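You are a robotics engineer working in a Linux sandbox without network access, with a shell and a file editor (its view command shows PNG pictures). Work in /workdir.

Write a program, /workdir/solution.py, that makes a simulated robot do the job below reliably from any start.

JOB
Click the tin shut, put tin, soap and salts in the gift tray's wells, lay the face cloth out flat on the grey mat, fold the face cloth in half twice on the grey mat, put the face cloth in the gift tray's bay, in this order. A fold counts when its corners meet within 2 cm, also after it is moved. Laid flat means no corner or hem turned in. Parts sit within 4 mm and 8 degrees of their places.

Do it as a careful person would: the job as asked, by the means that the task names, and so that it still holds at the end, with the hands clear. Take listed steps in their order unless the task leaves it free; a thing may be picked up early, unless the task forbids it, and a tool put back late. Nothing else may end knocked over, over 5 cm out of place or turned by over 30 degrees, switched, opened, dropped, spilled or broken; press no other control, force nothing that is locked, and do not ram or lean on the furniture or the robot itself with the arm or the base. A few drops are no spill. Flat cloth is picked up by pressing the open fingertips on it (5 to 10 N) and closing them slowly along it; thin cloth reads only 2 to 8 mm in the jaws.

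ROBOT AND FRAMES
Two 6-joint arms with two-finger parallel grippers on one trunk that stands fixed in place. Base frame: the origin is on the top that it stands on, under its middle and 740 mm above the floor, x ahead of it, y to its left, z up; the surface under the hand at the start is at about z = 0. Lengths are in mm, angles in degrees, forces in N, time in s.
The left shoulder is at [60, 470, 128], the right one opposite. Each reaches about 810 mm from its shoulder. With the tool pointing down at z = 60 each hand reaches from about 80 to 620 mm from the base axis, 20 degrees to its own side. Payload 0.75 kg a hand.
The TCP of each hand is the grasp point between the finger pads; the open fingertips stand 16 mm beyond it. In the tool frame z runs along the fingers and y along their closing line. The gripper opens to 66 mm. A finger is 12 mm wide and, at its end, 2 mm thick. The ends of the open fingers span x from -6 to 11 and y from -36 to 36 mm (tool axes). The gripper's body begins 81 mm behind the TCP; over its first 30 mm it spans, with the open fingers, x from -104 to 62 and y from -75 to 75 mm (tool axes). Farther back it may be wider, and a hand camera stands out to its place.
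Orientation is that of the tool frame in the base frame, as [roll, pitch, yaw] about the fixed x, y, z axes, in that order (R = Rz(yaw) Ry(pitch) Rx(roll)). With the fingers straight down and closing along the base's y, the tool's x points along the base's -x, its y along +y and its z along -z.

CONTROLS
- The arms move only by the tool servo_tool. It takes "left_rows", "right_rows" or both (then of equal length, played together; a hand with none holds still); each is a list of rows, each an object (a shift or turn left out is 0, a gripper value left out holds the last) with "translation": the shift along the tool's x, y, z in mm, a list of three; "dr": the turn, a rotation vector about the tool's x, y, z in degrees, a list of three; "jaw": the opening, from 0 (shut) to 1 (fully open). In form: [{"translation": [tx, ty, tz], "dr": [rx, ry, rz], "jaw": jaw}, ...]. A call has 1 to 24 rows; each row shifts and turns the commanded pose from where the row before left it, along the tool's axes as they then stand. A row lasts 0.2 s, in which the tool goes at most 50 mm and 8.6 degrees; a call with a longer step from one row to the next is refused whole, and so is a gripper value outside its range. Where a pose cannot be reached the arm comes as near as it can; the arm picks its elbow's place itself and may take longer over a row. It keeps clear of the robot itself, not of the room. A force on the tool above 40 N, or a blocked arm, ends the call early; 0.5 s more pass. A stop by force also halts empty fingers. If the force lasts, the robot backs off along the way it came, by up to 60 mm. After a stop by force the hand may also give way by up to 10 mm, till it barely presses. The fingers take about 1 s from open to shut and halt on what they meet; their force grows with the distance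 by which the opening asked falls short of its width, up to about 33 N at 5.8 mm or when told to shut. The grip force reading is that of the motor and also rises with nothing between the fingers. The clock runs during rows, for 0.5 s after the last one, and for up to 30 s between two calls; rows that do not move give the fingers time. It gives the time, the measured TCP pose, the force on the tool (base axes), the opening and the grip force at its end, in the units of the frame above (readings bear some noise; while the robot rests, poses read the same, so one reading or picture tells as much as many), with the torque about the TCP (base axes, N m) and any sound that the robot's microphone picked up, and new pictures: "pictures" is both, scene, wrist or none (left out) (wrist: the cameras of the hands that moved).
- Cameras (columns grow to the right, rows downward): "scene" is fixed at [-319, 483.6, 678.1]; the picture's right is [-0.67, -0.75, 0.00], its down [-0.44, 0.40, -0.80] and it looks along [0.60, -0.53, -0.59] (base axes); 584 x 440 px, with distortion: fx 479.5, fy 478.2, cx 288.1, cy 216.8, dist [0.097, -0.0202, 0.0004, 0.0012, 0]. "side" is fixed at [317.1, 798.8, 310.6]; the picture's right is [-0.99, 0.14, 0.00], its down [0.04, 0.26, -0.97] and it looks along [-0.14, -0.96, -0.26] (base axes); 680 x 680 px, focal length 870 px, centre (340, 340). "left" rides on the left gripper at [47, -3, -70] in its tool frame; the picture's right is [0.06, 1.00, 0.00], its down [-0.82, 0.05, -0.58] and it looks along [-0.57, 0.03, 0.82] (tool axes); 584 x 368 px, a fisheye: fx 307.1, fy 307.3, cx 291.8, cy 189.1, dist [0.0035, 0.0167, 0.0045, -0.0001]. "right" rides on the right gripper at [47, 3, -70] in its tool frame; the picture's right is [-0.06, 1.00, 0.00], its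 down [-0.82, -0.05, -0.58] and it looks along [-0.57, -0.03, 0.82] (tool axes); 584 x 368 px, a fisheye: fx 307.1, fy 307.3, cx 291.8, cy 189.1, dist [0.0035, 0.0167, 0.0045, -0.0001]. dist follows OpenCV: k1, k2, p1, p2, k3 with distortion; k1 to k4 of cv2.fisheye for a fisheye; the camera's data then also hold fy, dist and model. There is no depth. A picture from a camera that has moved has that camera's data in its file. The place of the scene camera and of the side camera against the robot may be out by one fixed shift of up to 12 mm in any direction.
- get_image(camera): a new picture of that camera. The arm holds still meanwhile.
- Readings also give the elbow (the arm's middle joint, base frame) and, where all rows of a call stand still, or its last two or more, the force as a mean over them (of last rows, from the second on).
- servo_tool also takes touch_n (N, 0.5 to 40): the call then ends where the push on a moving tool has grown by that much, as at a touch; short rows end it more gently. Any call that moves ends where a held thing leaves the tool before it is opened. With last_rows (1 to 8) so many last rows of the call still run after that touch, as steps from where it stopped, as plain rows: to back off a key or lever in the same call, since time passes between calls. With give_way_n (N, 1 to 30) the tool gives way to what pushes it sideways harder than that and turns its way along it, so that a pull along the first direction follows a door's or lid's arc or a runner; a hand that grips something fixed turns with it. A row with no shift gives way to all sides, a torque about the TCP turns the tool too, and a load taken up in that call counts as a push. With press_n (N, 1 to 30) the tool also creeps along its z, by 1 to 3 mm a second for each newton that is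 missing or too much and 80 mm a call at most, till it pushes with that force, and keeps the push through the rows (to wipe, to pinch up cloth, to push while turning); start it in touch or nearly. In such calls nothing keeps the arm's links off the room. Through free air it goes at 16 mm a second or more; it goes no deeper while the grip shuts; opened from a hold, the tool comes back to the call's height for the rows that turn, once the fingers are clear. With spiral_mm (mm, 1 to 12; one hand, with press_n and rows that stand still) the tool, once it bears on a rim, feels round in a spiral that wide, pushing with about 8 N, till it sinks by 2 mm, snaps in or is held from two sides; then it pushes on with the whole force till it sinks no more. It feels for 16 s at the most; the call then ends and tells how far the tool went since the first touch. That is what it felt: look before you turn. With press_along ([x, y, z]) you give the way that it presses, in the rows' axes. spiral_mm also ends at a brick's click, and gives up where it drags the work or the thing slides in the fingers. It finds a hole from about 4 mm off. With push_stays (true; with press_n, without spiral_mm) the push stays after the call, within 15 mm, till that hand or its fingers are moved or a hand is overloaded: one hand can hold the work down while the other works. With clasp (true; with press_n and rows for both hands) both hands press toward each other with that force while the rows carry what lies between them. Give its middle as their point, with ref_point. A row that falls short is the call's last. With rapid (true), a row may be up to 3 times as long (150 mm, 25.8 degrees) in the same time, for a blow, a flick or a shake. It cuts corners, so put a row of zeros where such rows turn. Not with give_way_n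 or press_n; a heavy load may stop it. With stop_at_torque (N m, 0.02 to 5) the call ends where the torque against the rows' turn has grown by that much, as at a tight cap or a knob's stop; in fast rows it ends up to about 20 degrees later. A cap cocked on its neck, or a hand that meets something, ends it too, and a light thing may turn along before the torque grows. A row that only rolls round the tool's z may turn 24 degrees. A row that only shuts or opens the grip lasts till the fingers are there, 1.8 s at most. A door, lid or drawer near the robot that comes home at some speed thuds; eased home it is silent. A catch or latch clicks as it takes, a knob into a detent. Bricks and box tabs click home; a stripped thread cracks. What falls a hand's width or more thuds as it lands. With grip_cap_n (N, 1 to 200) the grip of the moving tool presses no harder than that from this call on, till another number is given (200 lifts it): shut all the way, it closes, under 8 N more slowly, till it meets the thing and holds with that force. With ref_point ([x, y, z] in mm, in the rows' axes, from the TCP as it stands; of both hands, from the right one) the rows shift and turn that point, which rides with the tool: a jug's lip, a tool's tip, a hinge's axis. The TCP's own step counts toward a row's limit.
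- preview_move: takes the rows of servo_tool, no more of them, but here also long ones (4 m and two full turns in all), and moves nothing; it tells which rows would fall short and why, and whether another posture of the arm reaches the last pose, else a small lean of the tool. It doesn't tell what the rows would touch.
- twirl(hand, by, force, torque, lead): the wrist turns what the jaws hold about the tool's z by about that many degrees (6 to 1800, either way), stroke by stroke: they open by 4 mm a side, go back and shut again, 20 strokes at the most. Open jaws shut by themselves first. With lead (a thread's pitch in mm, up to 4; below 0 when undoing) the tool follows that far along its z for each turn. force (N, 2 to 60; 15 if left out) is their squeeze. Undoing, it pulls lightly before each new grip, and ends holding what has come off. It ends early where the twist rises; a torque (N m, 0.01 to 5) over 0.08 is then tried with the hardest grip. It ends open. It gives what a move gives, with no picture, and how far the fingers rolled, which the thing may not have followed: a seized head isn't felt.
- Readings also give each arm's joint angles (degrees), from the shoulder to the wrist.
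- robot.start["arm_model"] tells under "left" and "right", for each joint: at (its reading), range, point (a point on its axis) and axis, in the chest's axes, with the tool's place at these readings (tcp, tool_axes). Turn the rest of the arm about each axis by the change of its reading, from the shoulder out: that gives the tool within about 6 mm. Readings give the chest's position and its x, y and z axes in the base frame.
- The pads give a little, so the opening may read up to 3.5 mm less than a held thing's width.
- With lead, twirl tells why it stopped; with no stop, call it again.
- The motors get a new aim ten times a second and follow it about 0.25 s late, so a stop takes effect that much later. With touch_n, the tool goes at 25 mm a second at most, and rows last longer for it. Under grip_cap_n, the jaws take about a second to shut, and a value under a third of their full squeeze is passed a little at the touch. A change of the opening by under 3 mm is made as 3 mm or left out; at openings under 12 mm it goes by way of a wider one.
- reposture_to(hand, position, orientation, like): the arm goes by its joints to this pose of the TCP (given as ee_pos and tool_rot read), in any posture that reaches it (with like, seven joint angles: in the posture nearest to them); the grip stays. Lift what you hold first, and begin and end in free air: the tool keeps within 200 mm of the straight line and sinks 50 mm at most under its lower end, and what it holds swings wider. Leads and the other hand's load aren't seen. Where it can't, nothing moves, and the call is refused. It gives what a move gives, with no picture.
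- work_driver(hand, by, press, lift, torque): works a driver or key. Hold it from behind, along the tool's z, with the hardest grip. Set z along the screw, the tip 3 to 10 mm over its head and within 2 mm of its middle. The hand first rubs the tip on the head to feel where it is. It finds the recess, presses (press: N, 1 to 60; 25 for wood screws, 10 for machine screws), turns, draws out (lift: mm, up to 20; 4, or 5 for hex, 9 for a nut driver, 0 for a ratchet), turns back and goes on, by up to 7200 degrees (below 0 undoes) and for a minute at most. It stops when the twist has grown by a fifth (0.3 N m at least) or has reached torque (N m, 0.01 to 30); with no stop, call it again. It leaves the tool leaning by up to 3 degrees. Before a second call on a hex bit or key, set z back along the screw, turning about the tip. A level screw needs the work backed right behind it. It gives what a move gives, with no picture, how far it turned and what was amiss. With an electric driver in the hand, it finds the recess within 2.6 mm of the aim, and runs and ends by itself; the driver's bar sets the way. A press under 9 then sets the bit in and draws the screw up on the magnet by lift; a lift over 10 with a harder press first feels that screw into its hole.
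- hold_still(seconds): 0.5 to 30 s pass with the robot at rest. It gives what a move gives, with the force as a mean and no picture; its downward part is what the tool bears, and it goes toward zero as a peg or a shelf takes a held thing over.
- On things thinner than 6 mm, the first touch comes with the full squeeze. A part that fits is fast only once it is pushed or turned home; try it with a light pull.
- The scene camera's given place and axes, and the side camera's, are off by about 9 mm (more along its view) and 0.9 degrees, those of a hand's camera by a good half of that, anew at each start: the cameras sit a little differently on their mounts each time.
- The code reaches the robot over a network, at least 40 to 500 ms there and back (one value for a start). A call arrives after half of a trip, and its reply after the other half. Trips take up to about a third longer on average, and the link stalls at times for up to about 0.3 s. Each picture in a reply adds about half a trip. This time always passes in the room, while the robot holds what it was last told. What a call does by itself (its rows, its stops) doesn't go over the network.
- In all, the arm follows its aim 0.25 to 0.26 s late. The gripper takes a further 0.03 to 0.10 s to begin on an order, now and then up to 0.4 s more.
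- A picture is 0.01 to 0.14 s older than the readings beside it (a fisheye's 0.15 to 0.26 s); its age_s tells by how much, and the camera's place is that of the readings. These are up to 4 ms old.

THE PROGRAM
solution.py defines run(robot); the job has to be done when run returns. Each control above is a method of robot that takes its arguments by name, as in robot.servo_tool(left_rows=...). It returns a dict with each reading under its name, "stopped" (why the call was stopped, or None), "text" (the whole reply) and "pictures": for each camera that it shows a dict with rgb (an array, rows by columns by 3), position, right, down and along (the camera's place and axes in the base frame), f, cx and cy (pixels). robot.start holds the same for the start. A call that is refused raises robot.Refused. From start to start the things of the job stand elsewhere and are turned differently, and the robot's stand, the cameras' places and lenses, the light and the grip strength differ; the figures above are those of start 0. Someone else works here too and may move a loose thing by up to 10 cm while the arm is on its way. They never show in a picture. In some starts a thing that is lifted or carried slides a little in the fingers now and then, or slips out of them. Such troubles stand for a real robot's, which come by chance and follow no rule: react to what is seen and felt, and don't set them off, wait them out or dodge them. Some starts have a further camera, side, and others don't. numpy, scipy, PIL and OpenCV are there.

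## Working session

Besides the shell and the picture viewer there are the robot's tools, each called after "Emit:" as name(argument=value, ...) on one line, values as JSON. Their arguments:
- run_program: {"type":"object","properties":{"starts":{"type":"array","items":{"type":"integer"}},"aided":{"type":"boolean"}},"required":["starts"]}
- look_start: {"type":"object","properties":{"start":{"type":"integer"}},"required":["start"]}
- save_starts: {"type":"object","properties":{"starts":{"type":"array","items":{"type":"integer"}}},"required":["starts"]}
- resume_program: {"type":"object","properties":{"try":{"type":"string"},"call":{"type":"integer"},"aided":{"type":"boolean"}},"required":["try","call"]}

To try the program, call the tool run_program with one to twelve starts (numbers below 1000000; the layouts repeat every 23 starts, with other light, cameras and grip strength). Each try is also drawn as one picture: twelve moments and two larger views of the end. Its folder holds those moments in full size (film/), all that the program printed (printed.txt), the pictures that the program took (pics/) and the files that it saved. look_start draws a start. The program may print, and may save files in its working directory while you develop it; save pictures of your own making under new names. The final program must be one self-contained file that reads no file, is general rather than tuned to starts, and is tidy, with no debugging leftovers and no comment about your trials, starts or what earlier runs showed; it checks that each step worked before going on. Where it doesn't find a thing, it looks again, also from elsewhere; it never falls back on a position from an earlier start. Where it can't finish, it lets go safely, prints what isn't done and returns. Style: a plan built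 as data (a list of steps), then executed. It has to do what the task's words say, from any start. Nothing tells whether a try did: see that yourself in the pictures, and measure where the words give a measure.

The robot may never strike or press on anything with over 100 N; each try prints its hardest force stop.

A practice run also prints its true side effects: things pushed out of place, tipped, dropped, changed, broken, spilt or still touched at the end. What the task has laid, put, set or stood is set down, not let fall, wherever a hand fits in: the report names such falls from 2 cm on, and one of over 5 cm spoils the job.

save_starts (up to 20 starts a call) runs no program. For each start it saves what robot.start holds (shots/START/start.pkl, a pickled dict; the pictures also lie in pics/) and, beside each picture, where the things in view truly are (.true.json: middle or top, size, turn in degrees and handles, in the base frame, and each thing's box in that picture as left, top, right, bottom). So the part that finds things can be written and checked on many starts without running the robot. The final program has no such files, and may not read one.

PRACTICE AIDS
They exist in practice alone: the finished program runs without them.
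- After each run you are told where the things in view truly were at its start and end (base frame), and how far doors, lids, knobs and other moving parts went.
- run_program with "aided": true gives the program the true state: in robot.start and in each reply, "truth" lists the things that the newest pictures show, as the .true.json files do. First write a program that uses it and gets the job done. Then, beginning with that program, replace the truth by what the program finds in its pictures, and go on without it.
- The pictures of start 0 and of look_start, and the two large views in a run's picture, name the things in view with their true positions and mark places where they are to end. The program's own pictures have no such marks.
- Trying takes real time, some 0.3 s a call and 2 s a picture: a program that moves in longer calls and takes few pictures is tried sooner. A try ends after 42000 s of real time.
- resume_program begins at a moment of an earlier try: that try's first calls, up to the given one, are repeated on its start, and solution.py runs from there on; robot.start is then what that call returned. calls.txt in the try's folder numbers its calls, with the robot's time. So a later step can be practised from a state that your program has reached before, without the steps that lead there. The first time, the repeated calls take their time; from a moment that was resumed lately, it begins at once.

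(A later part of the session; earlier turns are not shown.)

View /workdir/tmp/m1.png

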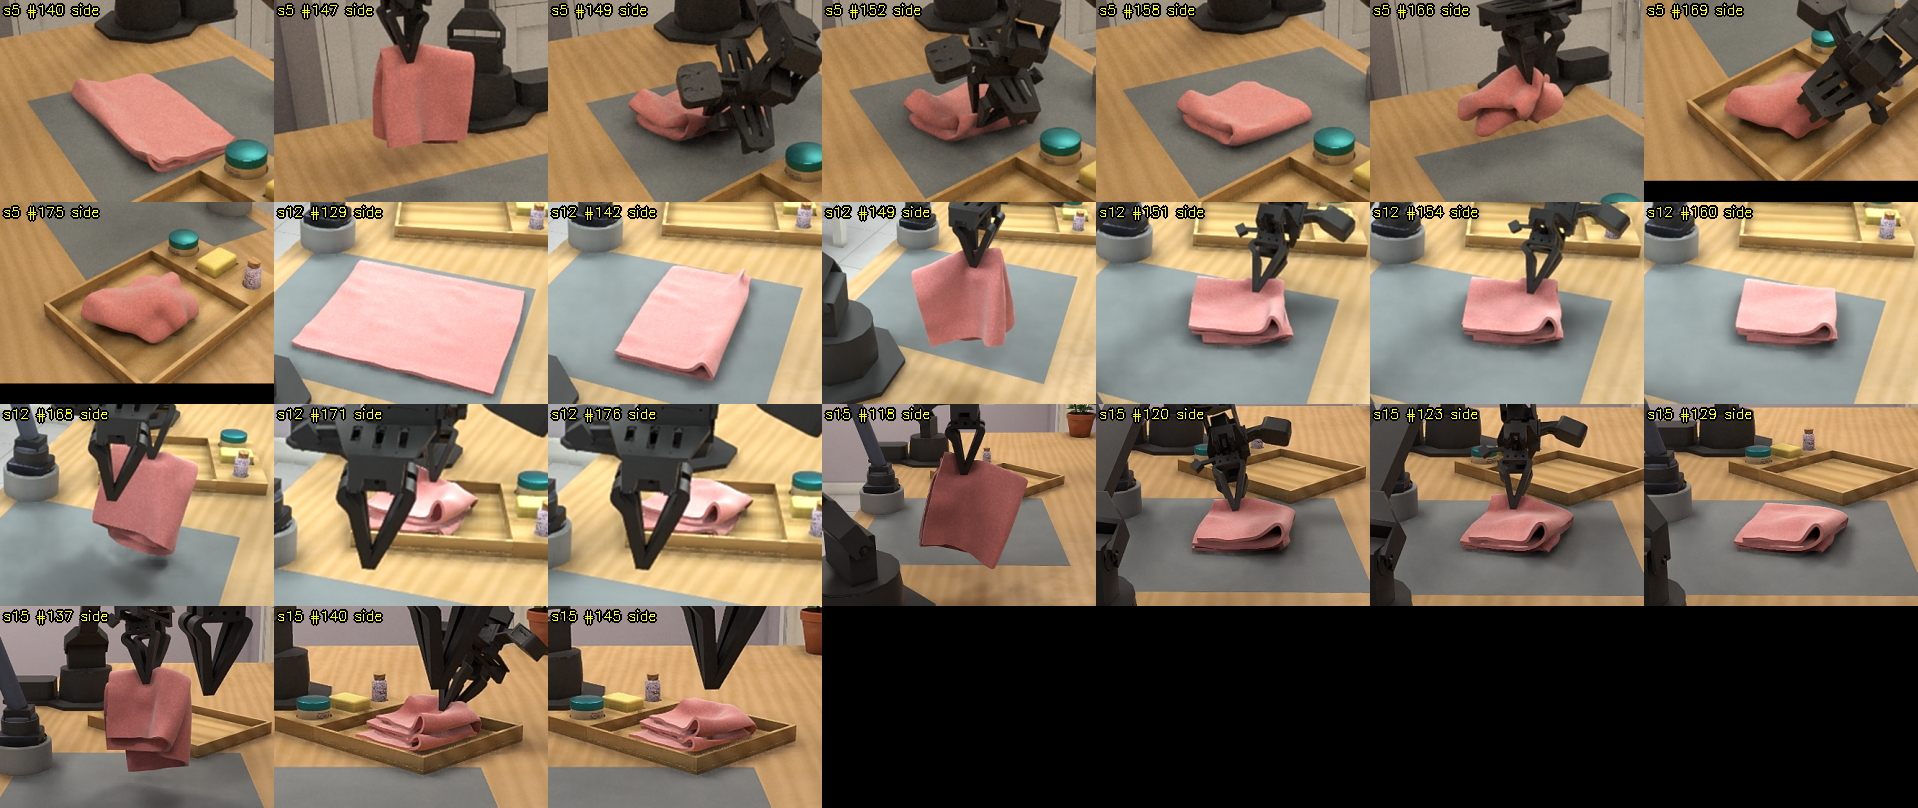

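```bash
cd /workdir; sed -n 100,116p runs/014_start11/trace.txt | cut -c1-250; sed -n 130,141p runs/014_start11/trace.txt | cut -c1-250; echo; grep -n "again the tin" -B14 runs/014_start3/trace.txt | cut -c1-170 | head -50
```

```text
#57 t119.0 w317 L [313.5 146.2  49.2] F[ 1. -1.  4.] g45.0/0  
#58 t120.8 w326 L [313.8 146.7  48.4] F[-1.  2.  4.] g23.8/26 ['left'] 
   in jaws 0.92 [ 0.6 -0.6 -4.4] 23.8
#59 t124.1 w341 L [390.3 201.6  79.4] F[-5.  5. -1.] g23.8/26 ['left'] 
   in jaws 0.88 [-0.3 -0.1  2.8] 23.8
   tray 52 0.28 [248.9 147.6]
   tray 43 0.28 [159.  -47.2]
   tray 12 0.20 [-4.   2.1]
   tray 12 0.18 [-10.3   7.1]
   tray 18 0.09 [201.4 128.4]
#60 t128.9 w352 L [239.  135.7  82.7] F[ 4. -7. -1.] g23.8/26 ['left'] 
   in jaws 0.92 [ 0.2  0.1 -2.4] 23.8
#61 t130.7 w359 L [238.9 134.2  56.1] F[-0. -1.  4.] g23.8/26  
#62 t131.9 w363 L [238.5 134.1  48.6] F[ 0. -0.  6.] g23.8/27  
#63 t133.6 w367 L [238.6 134.1  48.6] F[-0.  0.  0.] g36.7/0  
#64 t135.2 w370 L [238.5 135.  109.5] F[ 1. -2. -4.] g36.7/0  
! again the salts
   in jaws 0.96 [ 0.8  0.1 -2.3] 23.4
#72 t154.4 w408 L [388.2 201.9  78.8] F[-5.  5. -1.] g23.4/26 ['left'] 
   in jaws 0.93 [-0.3  0.1  2.7] 23.4
   tray 17 0.59 [-3.1  2.3]
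   tray 17 0.59 [-3.2  2.3]
#73 t158.4 w423 L [236.9 134.9  80.1] F[ 4. -7. -1.] g23.4/26 ['left'] 
   in jaws 0.97 [ 0.1 -0.1 -1.5] 23.4
#74 t160.2 w427 L [237.9 133.9  57.5] F[ 1. -1.  3.] g23.4/26  
#75 t161.4 w429 L [237.4 134.8  48. ] F[ 0. -1.  5.] g23.4/26  
#76 t163.1 w433 L [237.6 134.9  48. ] F[-0.  1. -0.] g37.4/0  
#77 t164.7 w436 L [237.1 135.6 110.8] F[-0. -1. -4.] g37.4/0  
! again the salts

52-   in jaws 0.98 [ 1.7  1.2 -1. ] 49.4
53-   tray 44 0.71 [-0.2  0.1]
54-#30 t51.4 w140 L [365.5 250.9  65.6] F[-6.  3. -1.] g49.4/25  
55-#31 t52.3 w142 L [367.6 251.1  62.7] F[ 1. -1.  2.] g49.4/25  
56-#32 t53.3 w144 L [366.7 251.8  58.4] F[ 1. -0.  3.] g49.4/25  
57-#33 t58.2 w157 L [366.  253.1  52.3] F[ 3. -4.  0.] g49.4/26  
58-   felt [-0.3  1.4 -3.7  0.3 -0.1  0.1] [ 3.3 -3.7  0.2]
59-#34 t59.2 w160 L [365.2 253.9  45.9] F[-6.  4. 16.] g48.6/24  
60-   down [ -1.    1.5 -10.1  -0.4  -0.1   0.1] [-6.4  3.6 15.5]
61-#35 t60.3 w163 L [367.3 255.3  41.3] F[-1.  3.  7.] g63.5/0  
62-#36 t61.7 w165 L [362.3 249.  110.4] F[ 1.  0. -5.] g63.7/0  
63-#37 t63.0 w168 L [341.2 270.2 118.5] F[ 7. -3.  1.] g63.7/0 ['left'] 
64-   tray 71 0.63 [-0.6 -0.1]
65-!  sits the tin 0.97 [-4.  -4.7  7.3] 0.0
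66:! again the tin
--
86-#46 t77.7 w206 L [366.1 253.6  56.1] F[-6.  4. -0.] g48.9/25  
87-#47 t78.6 w208 L [366.9 251.7  53.2] F[2. 0. 6.] g48.9/25  
88-#48 t79.6 w211 L [367.4 252.   52.7] F[-2.  4. 12.] g48.6/25  
89-#49 t84.5 w228 L [367.9 252.1  48.9] F[-1.  2. 17.] g48.6/24  
90-   felt [ 2.1 -0.5  2.8  0.1  0.7 -0.2] [-1.2  2.4 16.6]
91-#50 t86.5 w234 L [363.3 253.1  50.4] F[-0. -1. -4.] g48.6/24 ['left'] 
92-   in jaws 0.98 [ 2.8  0.1 -4.3] 48.6
93-   tray 32 0.48 [-0. -0.]
94-#51 t90.5 w245 L [197.1 256.4  53.6] F[ 5. -6. -2.] g48.6/24 ['left'] 
95-   in jaws 0.97 [-0.1  0.  -0. ] 48.6
96-#52 t91.9 w250 L [201.6 253.5  32.5] F[ 4. -1. 12.] g48.3/24  
97-#53 t92.9 w254 L [202.  253.3  28.5] F[ 1.  3. 27.] g48.3/24  
98-#54 t93.8 w257 L [200.  258.   23.6] F[ 4.  4. 21.] g62.9/0  
99-#55 t95.4 w260 L [190.5 255.4 106.6] F[-1.  1. -5.] g64.5/0  
100:! again the tin
```

```bash
cd /workdir && ls && wc -l src/* dev/*
```

```text
dev
pics
runs
shots
solution.py
src
start0
tmp
   270 src/a_base.py
    86 src/b_rig.py
   230 src/c_edges.py
   235 src/d_world.py
   142 src/e_cloth_view.py
   142 src/f_parts_view.py
   362 src/g_packer.py
   115 src/h_hands.py
   161 src/i_folder.py
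     5 dev/build.sh
     0 dev/cals.json
    21 dev/cals.py
    22 dev/e1.py
    24 dev/e10.py
    51 dev/e11.py
    23 dev/e2.py
    22 dev/e3.py
    26 dev/e4.py
    59 dev/e5.py
    22 dev/e6.py
    32 dev/e7.py
    63 dev/e8.py
    11 dev/e9.py
    45 dev/geo.py
    19 dev/kin.py
    31 dev/lib.py
    38 dev/logwrap.py
    30 dev/matfit.py
    31 dev/mkcal.py
    15 dev/montage.py
    12 dev/pics.py
    15 dev/seq.py
    18 dev/stage.py
    12 dev/t1.py
     9 dev/t10.py
    17 dev/t11.py
    11 dev/t12.py
    25 dev/t13.py
    19 dev/t14.py
    17 dev/t15.py
    22 dev/t16.py
    14 dev/t17.py
    21 dev/t18.py
    12 dev/t19.py
    25 dev/t2.py
    28 dev/t20.py
    20 dev/t21.py
    13 dev/t22.py
     7 dev/t23.py
    22 dev/t24.py
    26 dev/t3.py
    18 dev/t4.py
    48 dev/t5.py
    19 dev/t6.py
     6 dev/t7.py
     8 dev/t8.py
    13 dev/t9.py
    16 dev/tell.py
    54 dev/trayfit.py
   103 dev/x.py
    54 dev/xlib.py
  3037 total
```

```bash
cd /workdir && cat src/a_base.py src/b_rig.py
```

```text
import copy
import math

import cv2
import numpy as np
from scipy import ndimage
from scipy.optimize import least_squares
from scipy.spatial.transform import Rotation


class Trouble(Exception):
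    """A step that could not be done."""


# ---------------------------------------------------------------- geometry

def turn(vector):
    """Rotation matrix of a rotation vector in degrees."""
    return cv2.Rodrigues(np.radians(np.asarray(vector, float)))[0]


def turn_of(matrix):
    return np.degrees(Rotation.from_matrix(matrix).as_rotvec())


def frame(position, rotation=None):
    matrix = np.eye(4)
    matrix[:3, 3] = position
    if rotation is not None:
        matrix[:3, :3] = rotation
    return matrix


def flat_frame(x, y, yaw, z=0.0):
    return frame([x, y, z], turn([0, 0, yaw]))


def nudge(step):
    """The frame of a shift and a rotation vector, six numbers."""
    return frame(step[:3], turn(step[3:]))


def inverse(matrix):
    return frame(-matrix[:3, :3].T @ matrix[:3, 3], matrix[:3, :3].T)


def carry(matrix, points):
    return np.asarray(points, float) @ matrix[:3, :3].T + matrix[:3, 3]


def raised(points, z):
    points = np.asarray(points, float)[..., :2]
    return np.concatenate([points, np.full(points.shape[:-1] + (1,), float(z))], -1)


def norm(vector):
    return np.linalg.norm(vector, axis=-1)


def unit(vector):
    vector = np.asarray(vector, float)
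    return vector / (norm(vector)[..., None] + 1e-12)


def bearing(vector):
    return math.degrees(math.atan2(vector[1], vector[0]))


def heading(angle):
    return np.array([math.cos(math.radians(angle)), math.sin(math.radians(angle))])


def across(vector):
    """The vector turned left by a right angle."""
    vector = np.asarray(vector, float)
    return np.stack([-vector[..., 1], vector[..., 0]], -1)


def wrap(angle, period=360.0):
    return (angle + period / 2) % period - period / 2


def distance_to_leg(point, start, end):
    way = end - start
    return norm(start + way * np.clip((point - start) @ way / (way @ way + 1e-9), 0, 1) - point)


def outside_box(points, centre, size):
    """How far points lie outside a box; below 0 inside it."""
    return (np.abs(points[..., :2] - np.asarray(centre)) - np.asarray(size) / 2).max(-1)


# ---------------------------------------------------------------- cameras

class Camera:
    """A picture with its lens; `place` takes camera axes to the base frame."""

    def __init__(self, picture):
        axes = np.array([picture["right"], picture["down"], picture["along"]], float).T
        self.rgb = np.asarray(picture["rgb"])
        self.place = frame(picture["position"], Rotation.from_matrix(axes).as_matrix())
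        self.focal = np.array([picture["f"], picture.get("fy", picture["f"])], float)
        self.centre = np.array([picture["cx"], picture["cy"]], float)
        self.dist = np.array(picture.get("dist", np.zeros(5)), float)
        self.fisheye = picture.get("model") == "fisheye"

    def _stretch(self, angle):
        k, square = self.dist, angle * angle
        return 1 + square * (k[0] + square * (k[1] + square * (k[2] + square * k[3])))

    def project(self, local):
        """Pixels of points given in camera axes."""
        if self.fisheye:
            radius = np.hypot(local[..., 0], local[..., 1]) + 1e-9
            angle = np.arctan2(radius, local[..., 2])
            flat = local[..., :2] * (angle * self._stretch(angle) / radius)[..., None]
        else:
            k, depth = self.dist, np.maximum(local[..., 2], 1e-3)
            x, y = local[..., 0] / depth, local[..., 1] / depth
            square = np.minimum(x * x + y * y, 2.0)
            gain = 1 + square * (k[0] + square * (k[1] + square * k[4]))
            flat = np.stack([x * gain + 2 * k[2] * x * y + k[3] * (square + 2 * x * x),
                             y * gain + k[2] * (square + 2 * y * y) + 2 * k[3] * x * y], -1)
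        return flat * self.focal + self.centre

    def pixels(self, points):
        return self.project(carry(inverse(self.place), points))

    def rays(self, pixels):
        """Unit rays of pixels, in camera axes."""
        pixels = np.asarray(pixels, float)
        flat = (pixels - self.centre) / self.focal
        if self.fisheye:
            radius = norm(flat) + 1e-9
            angle = radius
            for _ in range(8):
                angle = radius / self._stretch(angle)
            return np.concatenate([flat * (np.sin(angle) / radius)[..., None], np.cos(angle)[..., None]], -1)
        rays = raised(flat, 1)
        for _ in range(6):
            rays[..., :2] += (pixels - self.project(rays)) / self.focal
        return unit(rays)

    def on_plane(self, pixels, z):
        """Where the pixels' rays meet the level plane at height z."""
        rays = self.rays(pixels) @ self.place[:3, :3].T
        return self.place[:3, 3] + rays * ((z - self.place[2, 3]) / np.minimum(rays[..., 2], -1e-3))[..., None]


# ---------------------------------------------------------------- arms

DOWN = np.diag([-1.0, 1.0, -1.0])
TIP = np.array([3.5, 0.0, 15.5])
FULL_GAP = 66.0
JOINTS = [0, 1, 3, 4, 5, 6]
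JOINT_LAG = np.array([0.1, 0.52, 0.35, 0.07, 0.1, 0.06])


def stance(point, z, yaw, lean=(0.0, 0.0)):
    """A hand's pose: the point between the fingertips, the way its camera faces, and
    the level vector (degrees) by which the fingers point away from straight down."""
    return np.array([point[0], point[1], z, yaw, lean[0], lean[1]], float)


def tool_frame(pose):
    rotation = turn([pose[5], -pose[4], 0]) @ turn([0, 0, pose[3]]) @ DOWN
    return frame(pose[:3] - rotation @ TIP, rotation)


def shifted(pose, shift=(0.0, 0.0), up=0.0):
    return pose + np.array([shift[0], shift[1], up, 0, 0, 0])


class Arm:
    """One arm's kinematics, its readings and the joint offsets found by calibration."""

    def __init__(self, side, start):
        model = start["arm_model"][side]
        chest = frame(start["chest position"], np.array(start["chest axes"], float).T)
        self.side = side
        self.zero = np.array(model["at"], float)[JOINTS]
        self.limits = np.array(model["range"], float)[JOINTS]
        self.points = carry(chest, np.array(model["point"])[JOINTS])
        self.axes = unit(np.array(model["axis"], float)[JOINTS]) @ chest[:3, :3].T
        self.home = chest @ frame(model["tcp"], Rotation.from_matrix(np.array(model["tool_axes"]).T).as_matrix())
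        self.base = self.points[0, :2]
        self.span = norm(self.points[2] - self.points[1]) + norm(self.points[4] - self.points[2])
        self.hand_length = norm(self.home[:3, 3] - self.points[4])
        self.offsets = np.zeros(6)
        self.update(start)
        self.given_mount = inverse(self.read) @ Camera(start["pictures"][side]).place
        self.mount = self.given_mount
        self.goal = self.pose()
        self.aimed, self.drift = self.joints, np.zeros(6)

    def update(self, reply):
        side = self.side
        rotation = Rotation.from_euler("xyz", reply[side + "_tool_rot"], degrees=True).as_matrix()
        self.read = frame(reply[side + "_ee_pos"], rotation)
        self.joints = np.array(reply[side + "_joint angles"], float)[JOINTS]
        self.force = np.array(reply[side + "_ft_force"], float)
        self.gap = float(reply[side + "_finger_gap"])
        self.grip = float(reply[side + "_grasp_force"])

    def chain(self, joints):
        """The tool's frame and each joint's axis and point at these joint angles."""
        moved, axes, points = np.eye(4), [], []
        for axis, point, angle in zip(self.axes, self.points, joints - self.zero):
            axes.append(moved[:3, :3] @ axis)
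            points.append(carry(moved, point))
            rotation = turn(axis * angle)
            moved = moved @ frame(point - rotation @ point, rotation)
        return moved @ self.home, np.array(axes), np.array(points)

    def tool(self, joints):
        return self.chain(joints)[0]

    def solve(self, target, joints):
        """Joint angles for a tool frame, starting from `joints`, and the miss in mm."""
        for _ in range(40):
            now, axes, points = self.chain(joints)
            miss = np.r_[target[:3, 3] - now[:3, 3], 200 * np.radians(turn_of(target[:3, :3] @ now[:3, :3].T))]
            if norm(miss) < 0.02:
                break
            slope = np.r_[np.cross(axes, now[:3, 3] - points).T, 200 * axes.T]
            step = np.degrees(np.linalg.solve(slope.T @ slope + 25 * np.eye(6), slope.T @ miss))
            joints = np.clip(joints + step * min(1.0, 20 / np.abs(step).max()), *self.limits.T)
        return joints, norm(miss)

    def correction(self, joints, offsets=None):
        """Takes a frame on the hand from where it is read to where it truly is."""
        offsets = self.offsets if offsets is None else offsets
        return self.tool(joints + offsets) @ inverse(self.tool(joints))

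    def true_tool(self):
        return self.correction(self.joints) @ self.read

    def outward(self, point):
        """Bearing of a point from the arm's base."""
        return bearing(np.asarray(point[:2]) - self.base)

    def facing(self, point, yaw, period=360.0):
        """The equivalent of `yaw` that turns the wrist least at that point."""
        ahead = self.outward(point)
        return ahead + wrap(yaw - ahead, period)

    def pose(self):
        tool = self.true_tool()
        fingers = tool[:3, 2]
        lean = unit(fingers[:2]) * math.degrees(math.atan2(norm(fingers[:2]), -fingers[2]))
        upright = turn([lean[1], -lean[0], 0]).T @ tool[:3, :3]
        tip = carry(tool, TIP)
        return stance(tip, tip[2], self.facing(tip, bearing(-upright[:, 0])), lean)

    def posture(self, pose):
        """Joint angles for a pose, elbow up and wrist unflipped, and the miss in mm."""
        joints = self.zero.copy()
        swing = self.outward(pose) - self.outward(self.home[:3, 3])
        joints[0] += swing * self.axes[0, 2]
        joints[5] += (pose[3] - swing - bearing(-self.home[:3, 0])) * self.axes[5, 2]
        return self.solve(tool_frame(pose), np.clip(joints, *self.limits.T))

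    def reaches(self, pose):
        """Whether the pose is within reach, with room at the joints' ends."""
        wrist = carry(tool_frame(pose), [0, 0, -self.hand_length])
        if norm(wrist - self.points[1]) > self.span - 12 or abs(pose[3] - self.outward(pose)) > 175:
            return False
        joints, miss = self.posture(pose)
        room = np.minimum(joints - self.limits[:, 0], self.limits[:, 1] - joints)
        return bool(miss < 0.5 and room.min() > 6 and joints[4] > 12)


# ---------------------------------------------------------------- motion

class Rig:
    """Both arms, moved along paths of true poses."""

    def __init__(self, robot):
        self.robot = robot
        self.left, self.right = Arm("left", robot.start), Arm("right", robot.start)
        self.reply = robot.start
        self.snaps = 0

    def call(self, name, **arguments):
        self.reply = getattr(self.robot, name)(**arguments)
        for arm in (self.left, self.right):
            arm.update(self.reply)
        self.snaps += any("snap" in line or "click" in line
                          for line in self.reply["text"].splitlines() if line.startswith("heard"))
        return self.reply

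    def move(self, paths, speed=160.0, rest=1, jaw=None, **options):
        """Play `paths` (arm: list of poses, of equal length) together; True if not stopped."""
        tracks = {arm: [] for arm in paths}
        last = {arm: arm.goal for arm in paths}
        for poses in zip(*paths.values()):
            steps = [pose - last[arm] for arm, pose in zip(paths, poses)]
            count = max(1, *(math.ceil(max(norm(step[:3]) / (0.2 * speed), norm(step[3:]) / 7.0) - 1e-6)
                             for step in steps))
            for arm, step in zip(paths, steps):
                tracks[arm] += [last[arm] + step * (k + 1) / count for k in range(count)]
                last[arm] = tracks[arm][-1]
        return self.play({arm: track + track[-1:] * rest for arm, track in tracks.items()}, jaw, **options)

    def go(self, arm, *poses, **options):
        return self.move({arm: poses}, **options)

    def lower(self, arm, pose, heights, **options):
        """Come down on a pose by steps; each step mends what the joints' friction left of the last."""
        return all(self.go(arm, shifted(pose, up=height), speed=60, **options) for height in heights)

    def stay(self, arms, count=1, jaw=None, **options):
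        """Rows that stand still: to work the jaws, to press, or for a picture."""
        return self.play({arm: [None] * count for arm in arms}, jaw, **options)

    def play(self, tracks, jaw=None, pictures=None, **options):
        length = len(next(iter(tracks.values())))
        for first in range(0, length, 24):
            arguments = dict(options)
            if pictures and first + 24 >= length:
                arguments["pictures"] = pictures
            for arm, track in tracks.items():
                gaps = jaw.get(arm) if isinstance(jaw, dict) else jaw
                gaps = list(gaps) if np.ndim(gaps) else [gaps]
                gaps = (gaps + gaps[-1:] * length)[first:first + 24]
                arguments[arm.side + "_rows"] = self.rows(arm, track[first:first + 24], gaps)
            reply = self.call("servo_tool", **arguments)
            stopped = reply["stopped"] or ("out of reach" in reply["text"]
                                           and any(norm((arm.pose() - arm.goal)[:3]) > 15 for arm in tracks))
            if stopped or "press_n" in options:
                for arm in tracks:
                    arm.goal = arm.pose()
            if stopped:
                return False
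        return True

    @staticmethod
    def rows(arm, track, gaps):
        """Rows that take the arm through true poses (None stands still), leading each joint by its lag."""
        joints, _ = arm.solve(arm.read, arm.joints)
        joints = joints - 0.4 * np.clip(joints - arm.aimed, -0.2, 0.2)
        rows, command = [], arm.tool(joints + arm.drift * JOINT_LAG)
        for pose, gap in zip(track, gaps):
            shift = spin = np.zeros(3)
            if pose is not None:
                wanted = arm.solve(tool_frame(pose), joints + arm.offsets)[0] - arm.offsets
                arm.drift = np.clip(arm.drift + (wanted - joints) / 0.12, -1, 1)
                joints, arm.aimed, arm.goal = wanted, wanted, pose
                step = inverse(command) @ arm.tool(joints + arm.drift * JOINT_LAG)
                shift, spin = (part * min(1.0, most / (norm(part) + 1e-9))
                               for part, most in ((step[:3, 3], 49.5), (turn_of(step[:3, :3]), 8.5)))
                command = command @ nudge(np.r_[shift, spin])
            rows.append({"translation": shift.tolist(), "dr": spin.tolist()})
            if gap is not None:
                rows[-1]["jaw"] = float(np.clip(gap / FULL_GAP, 0, 1))
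        return rows
```

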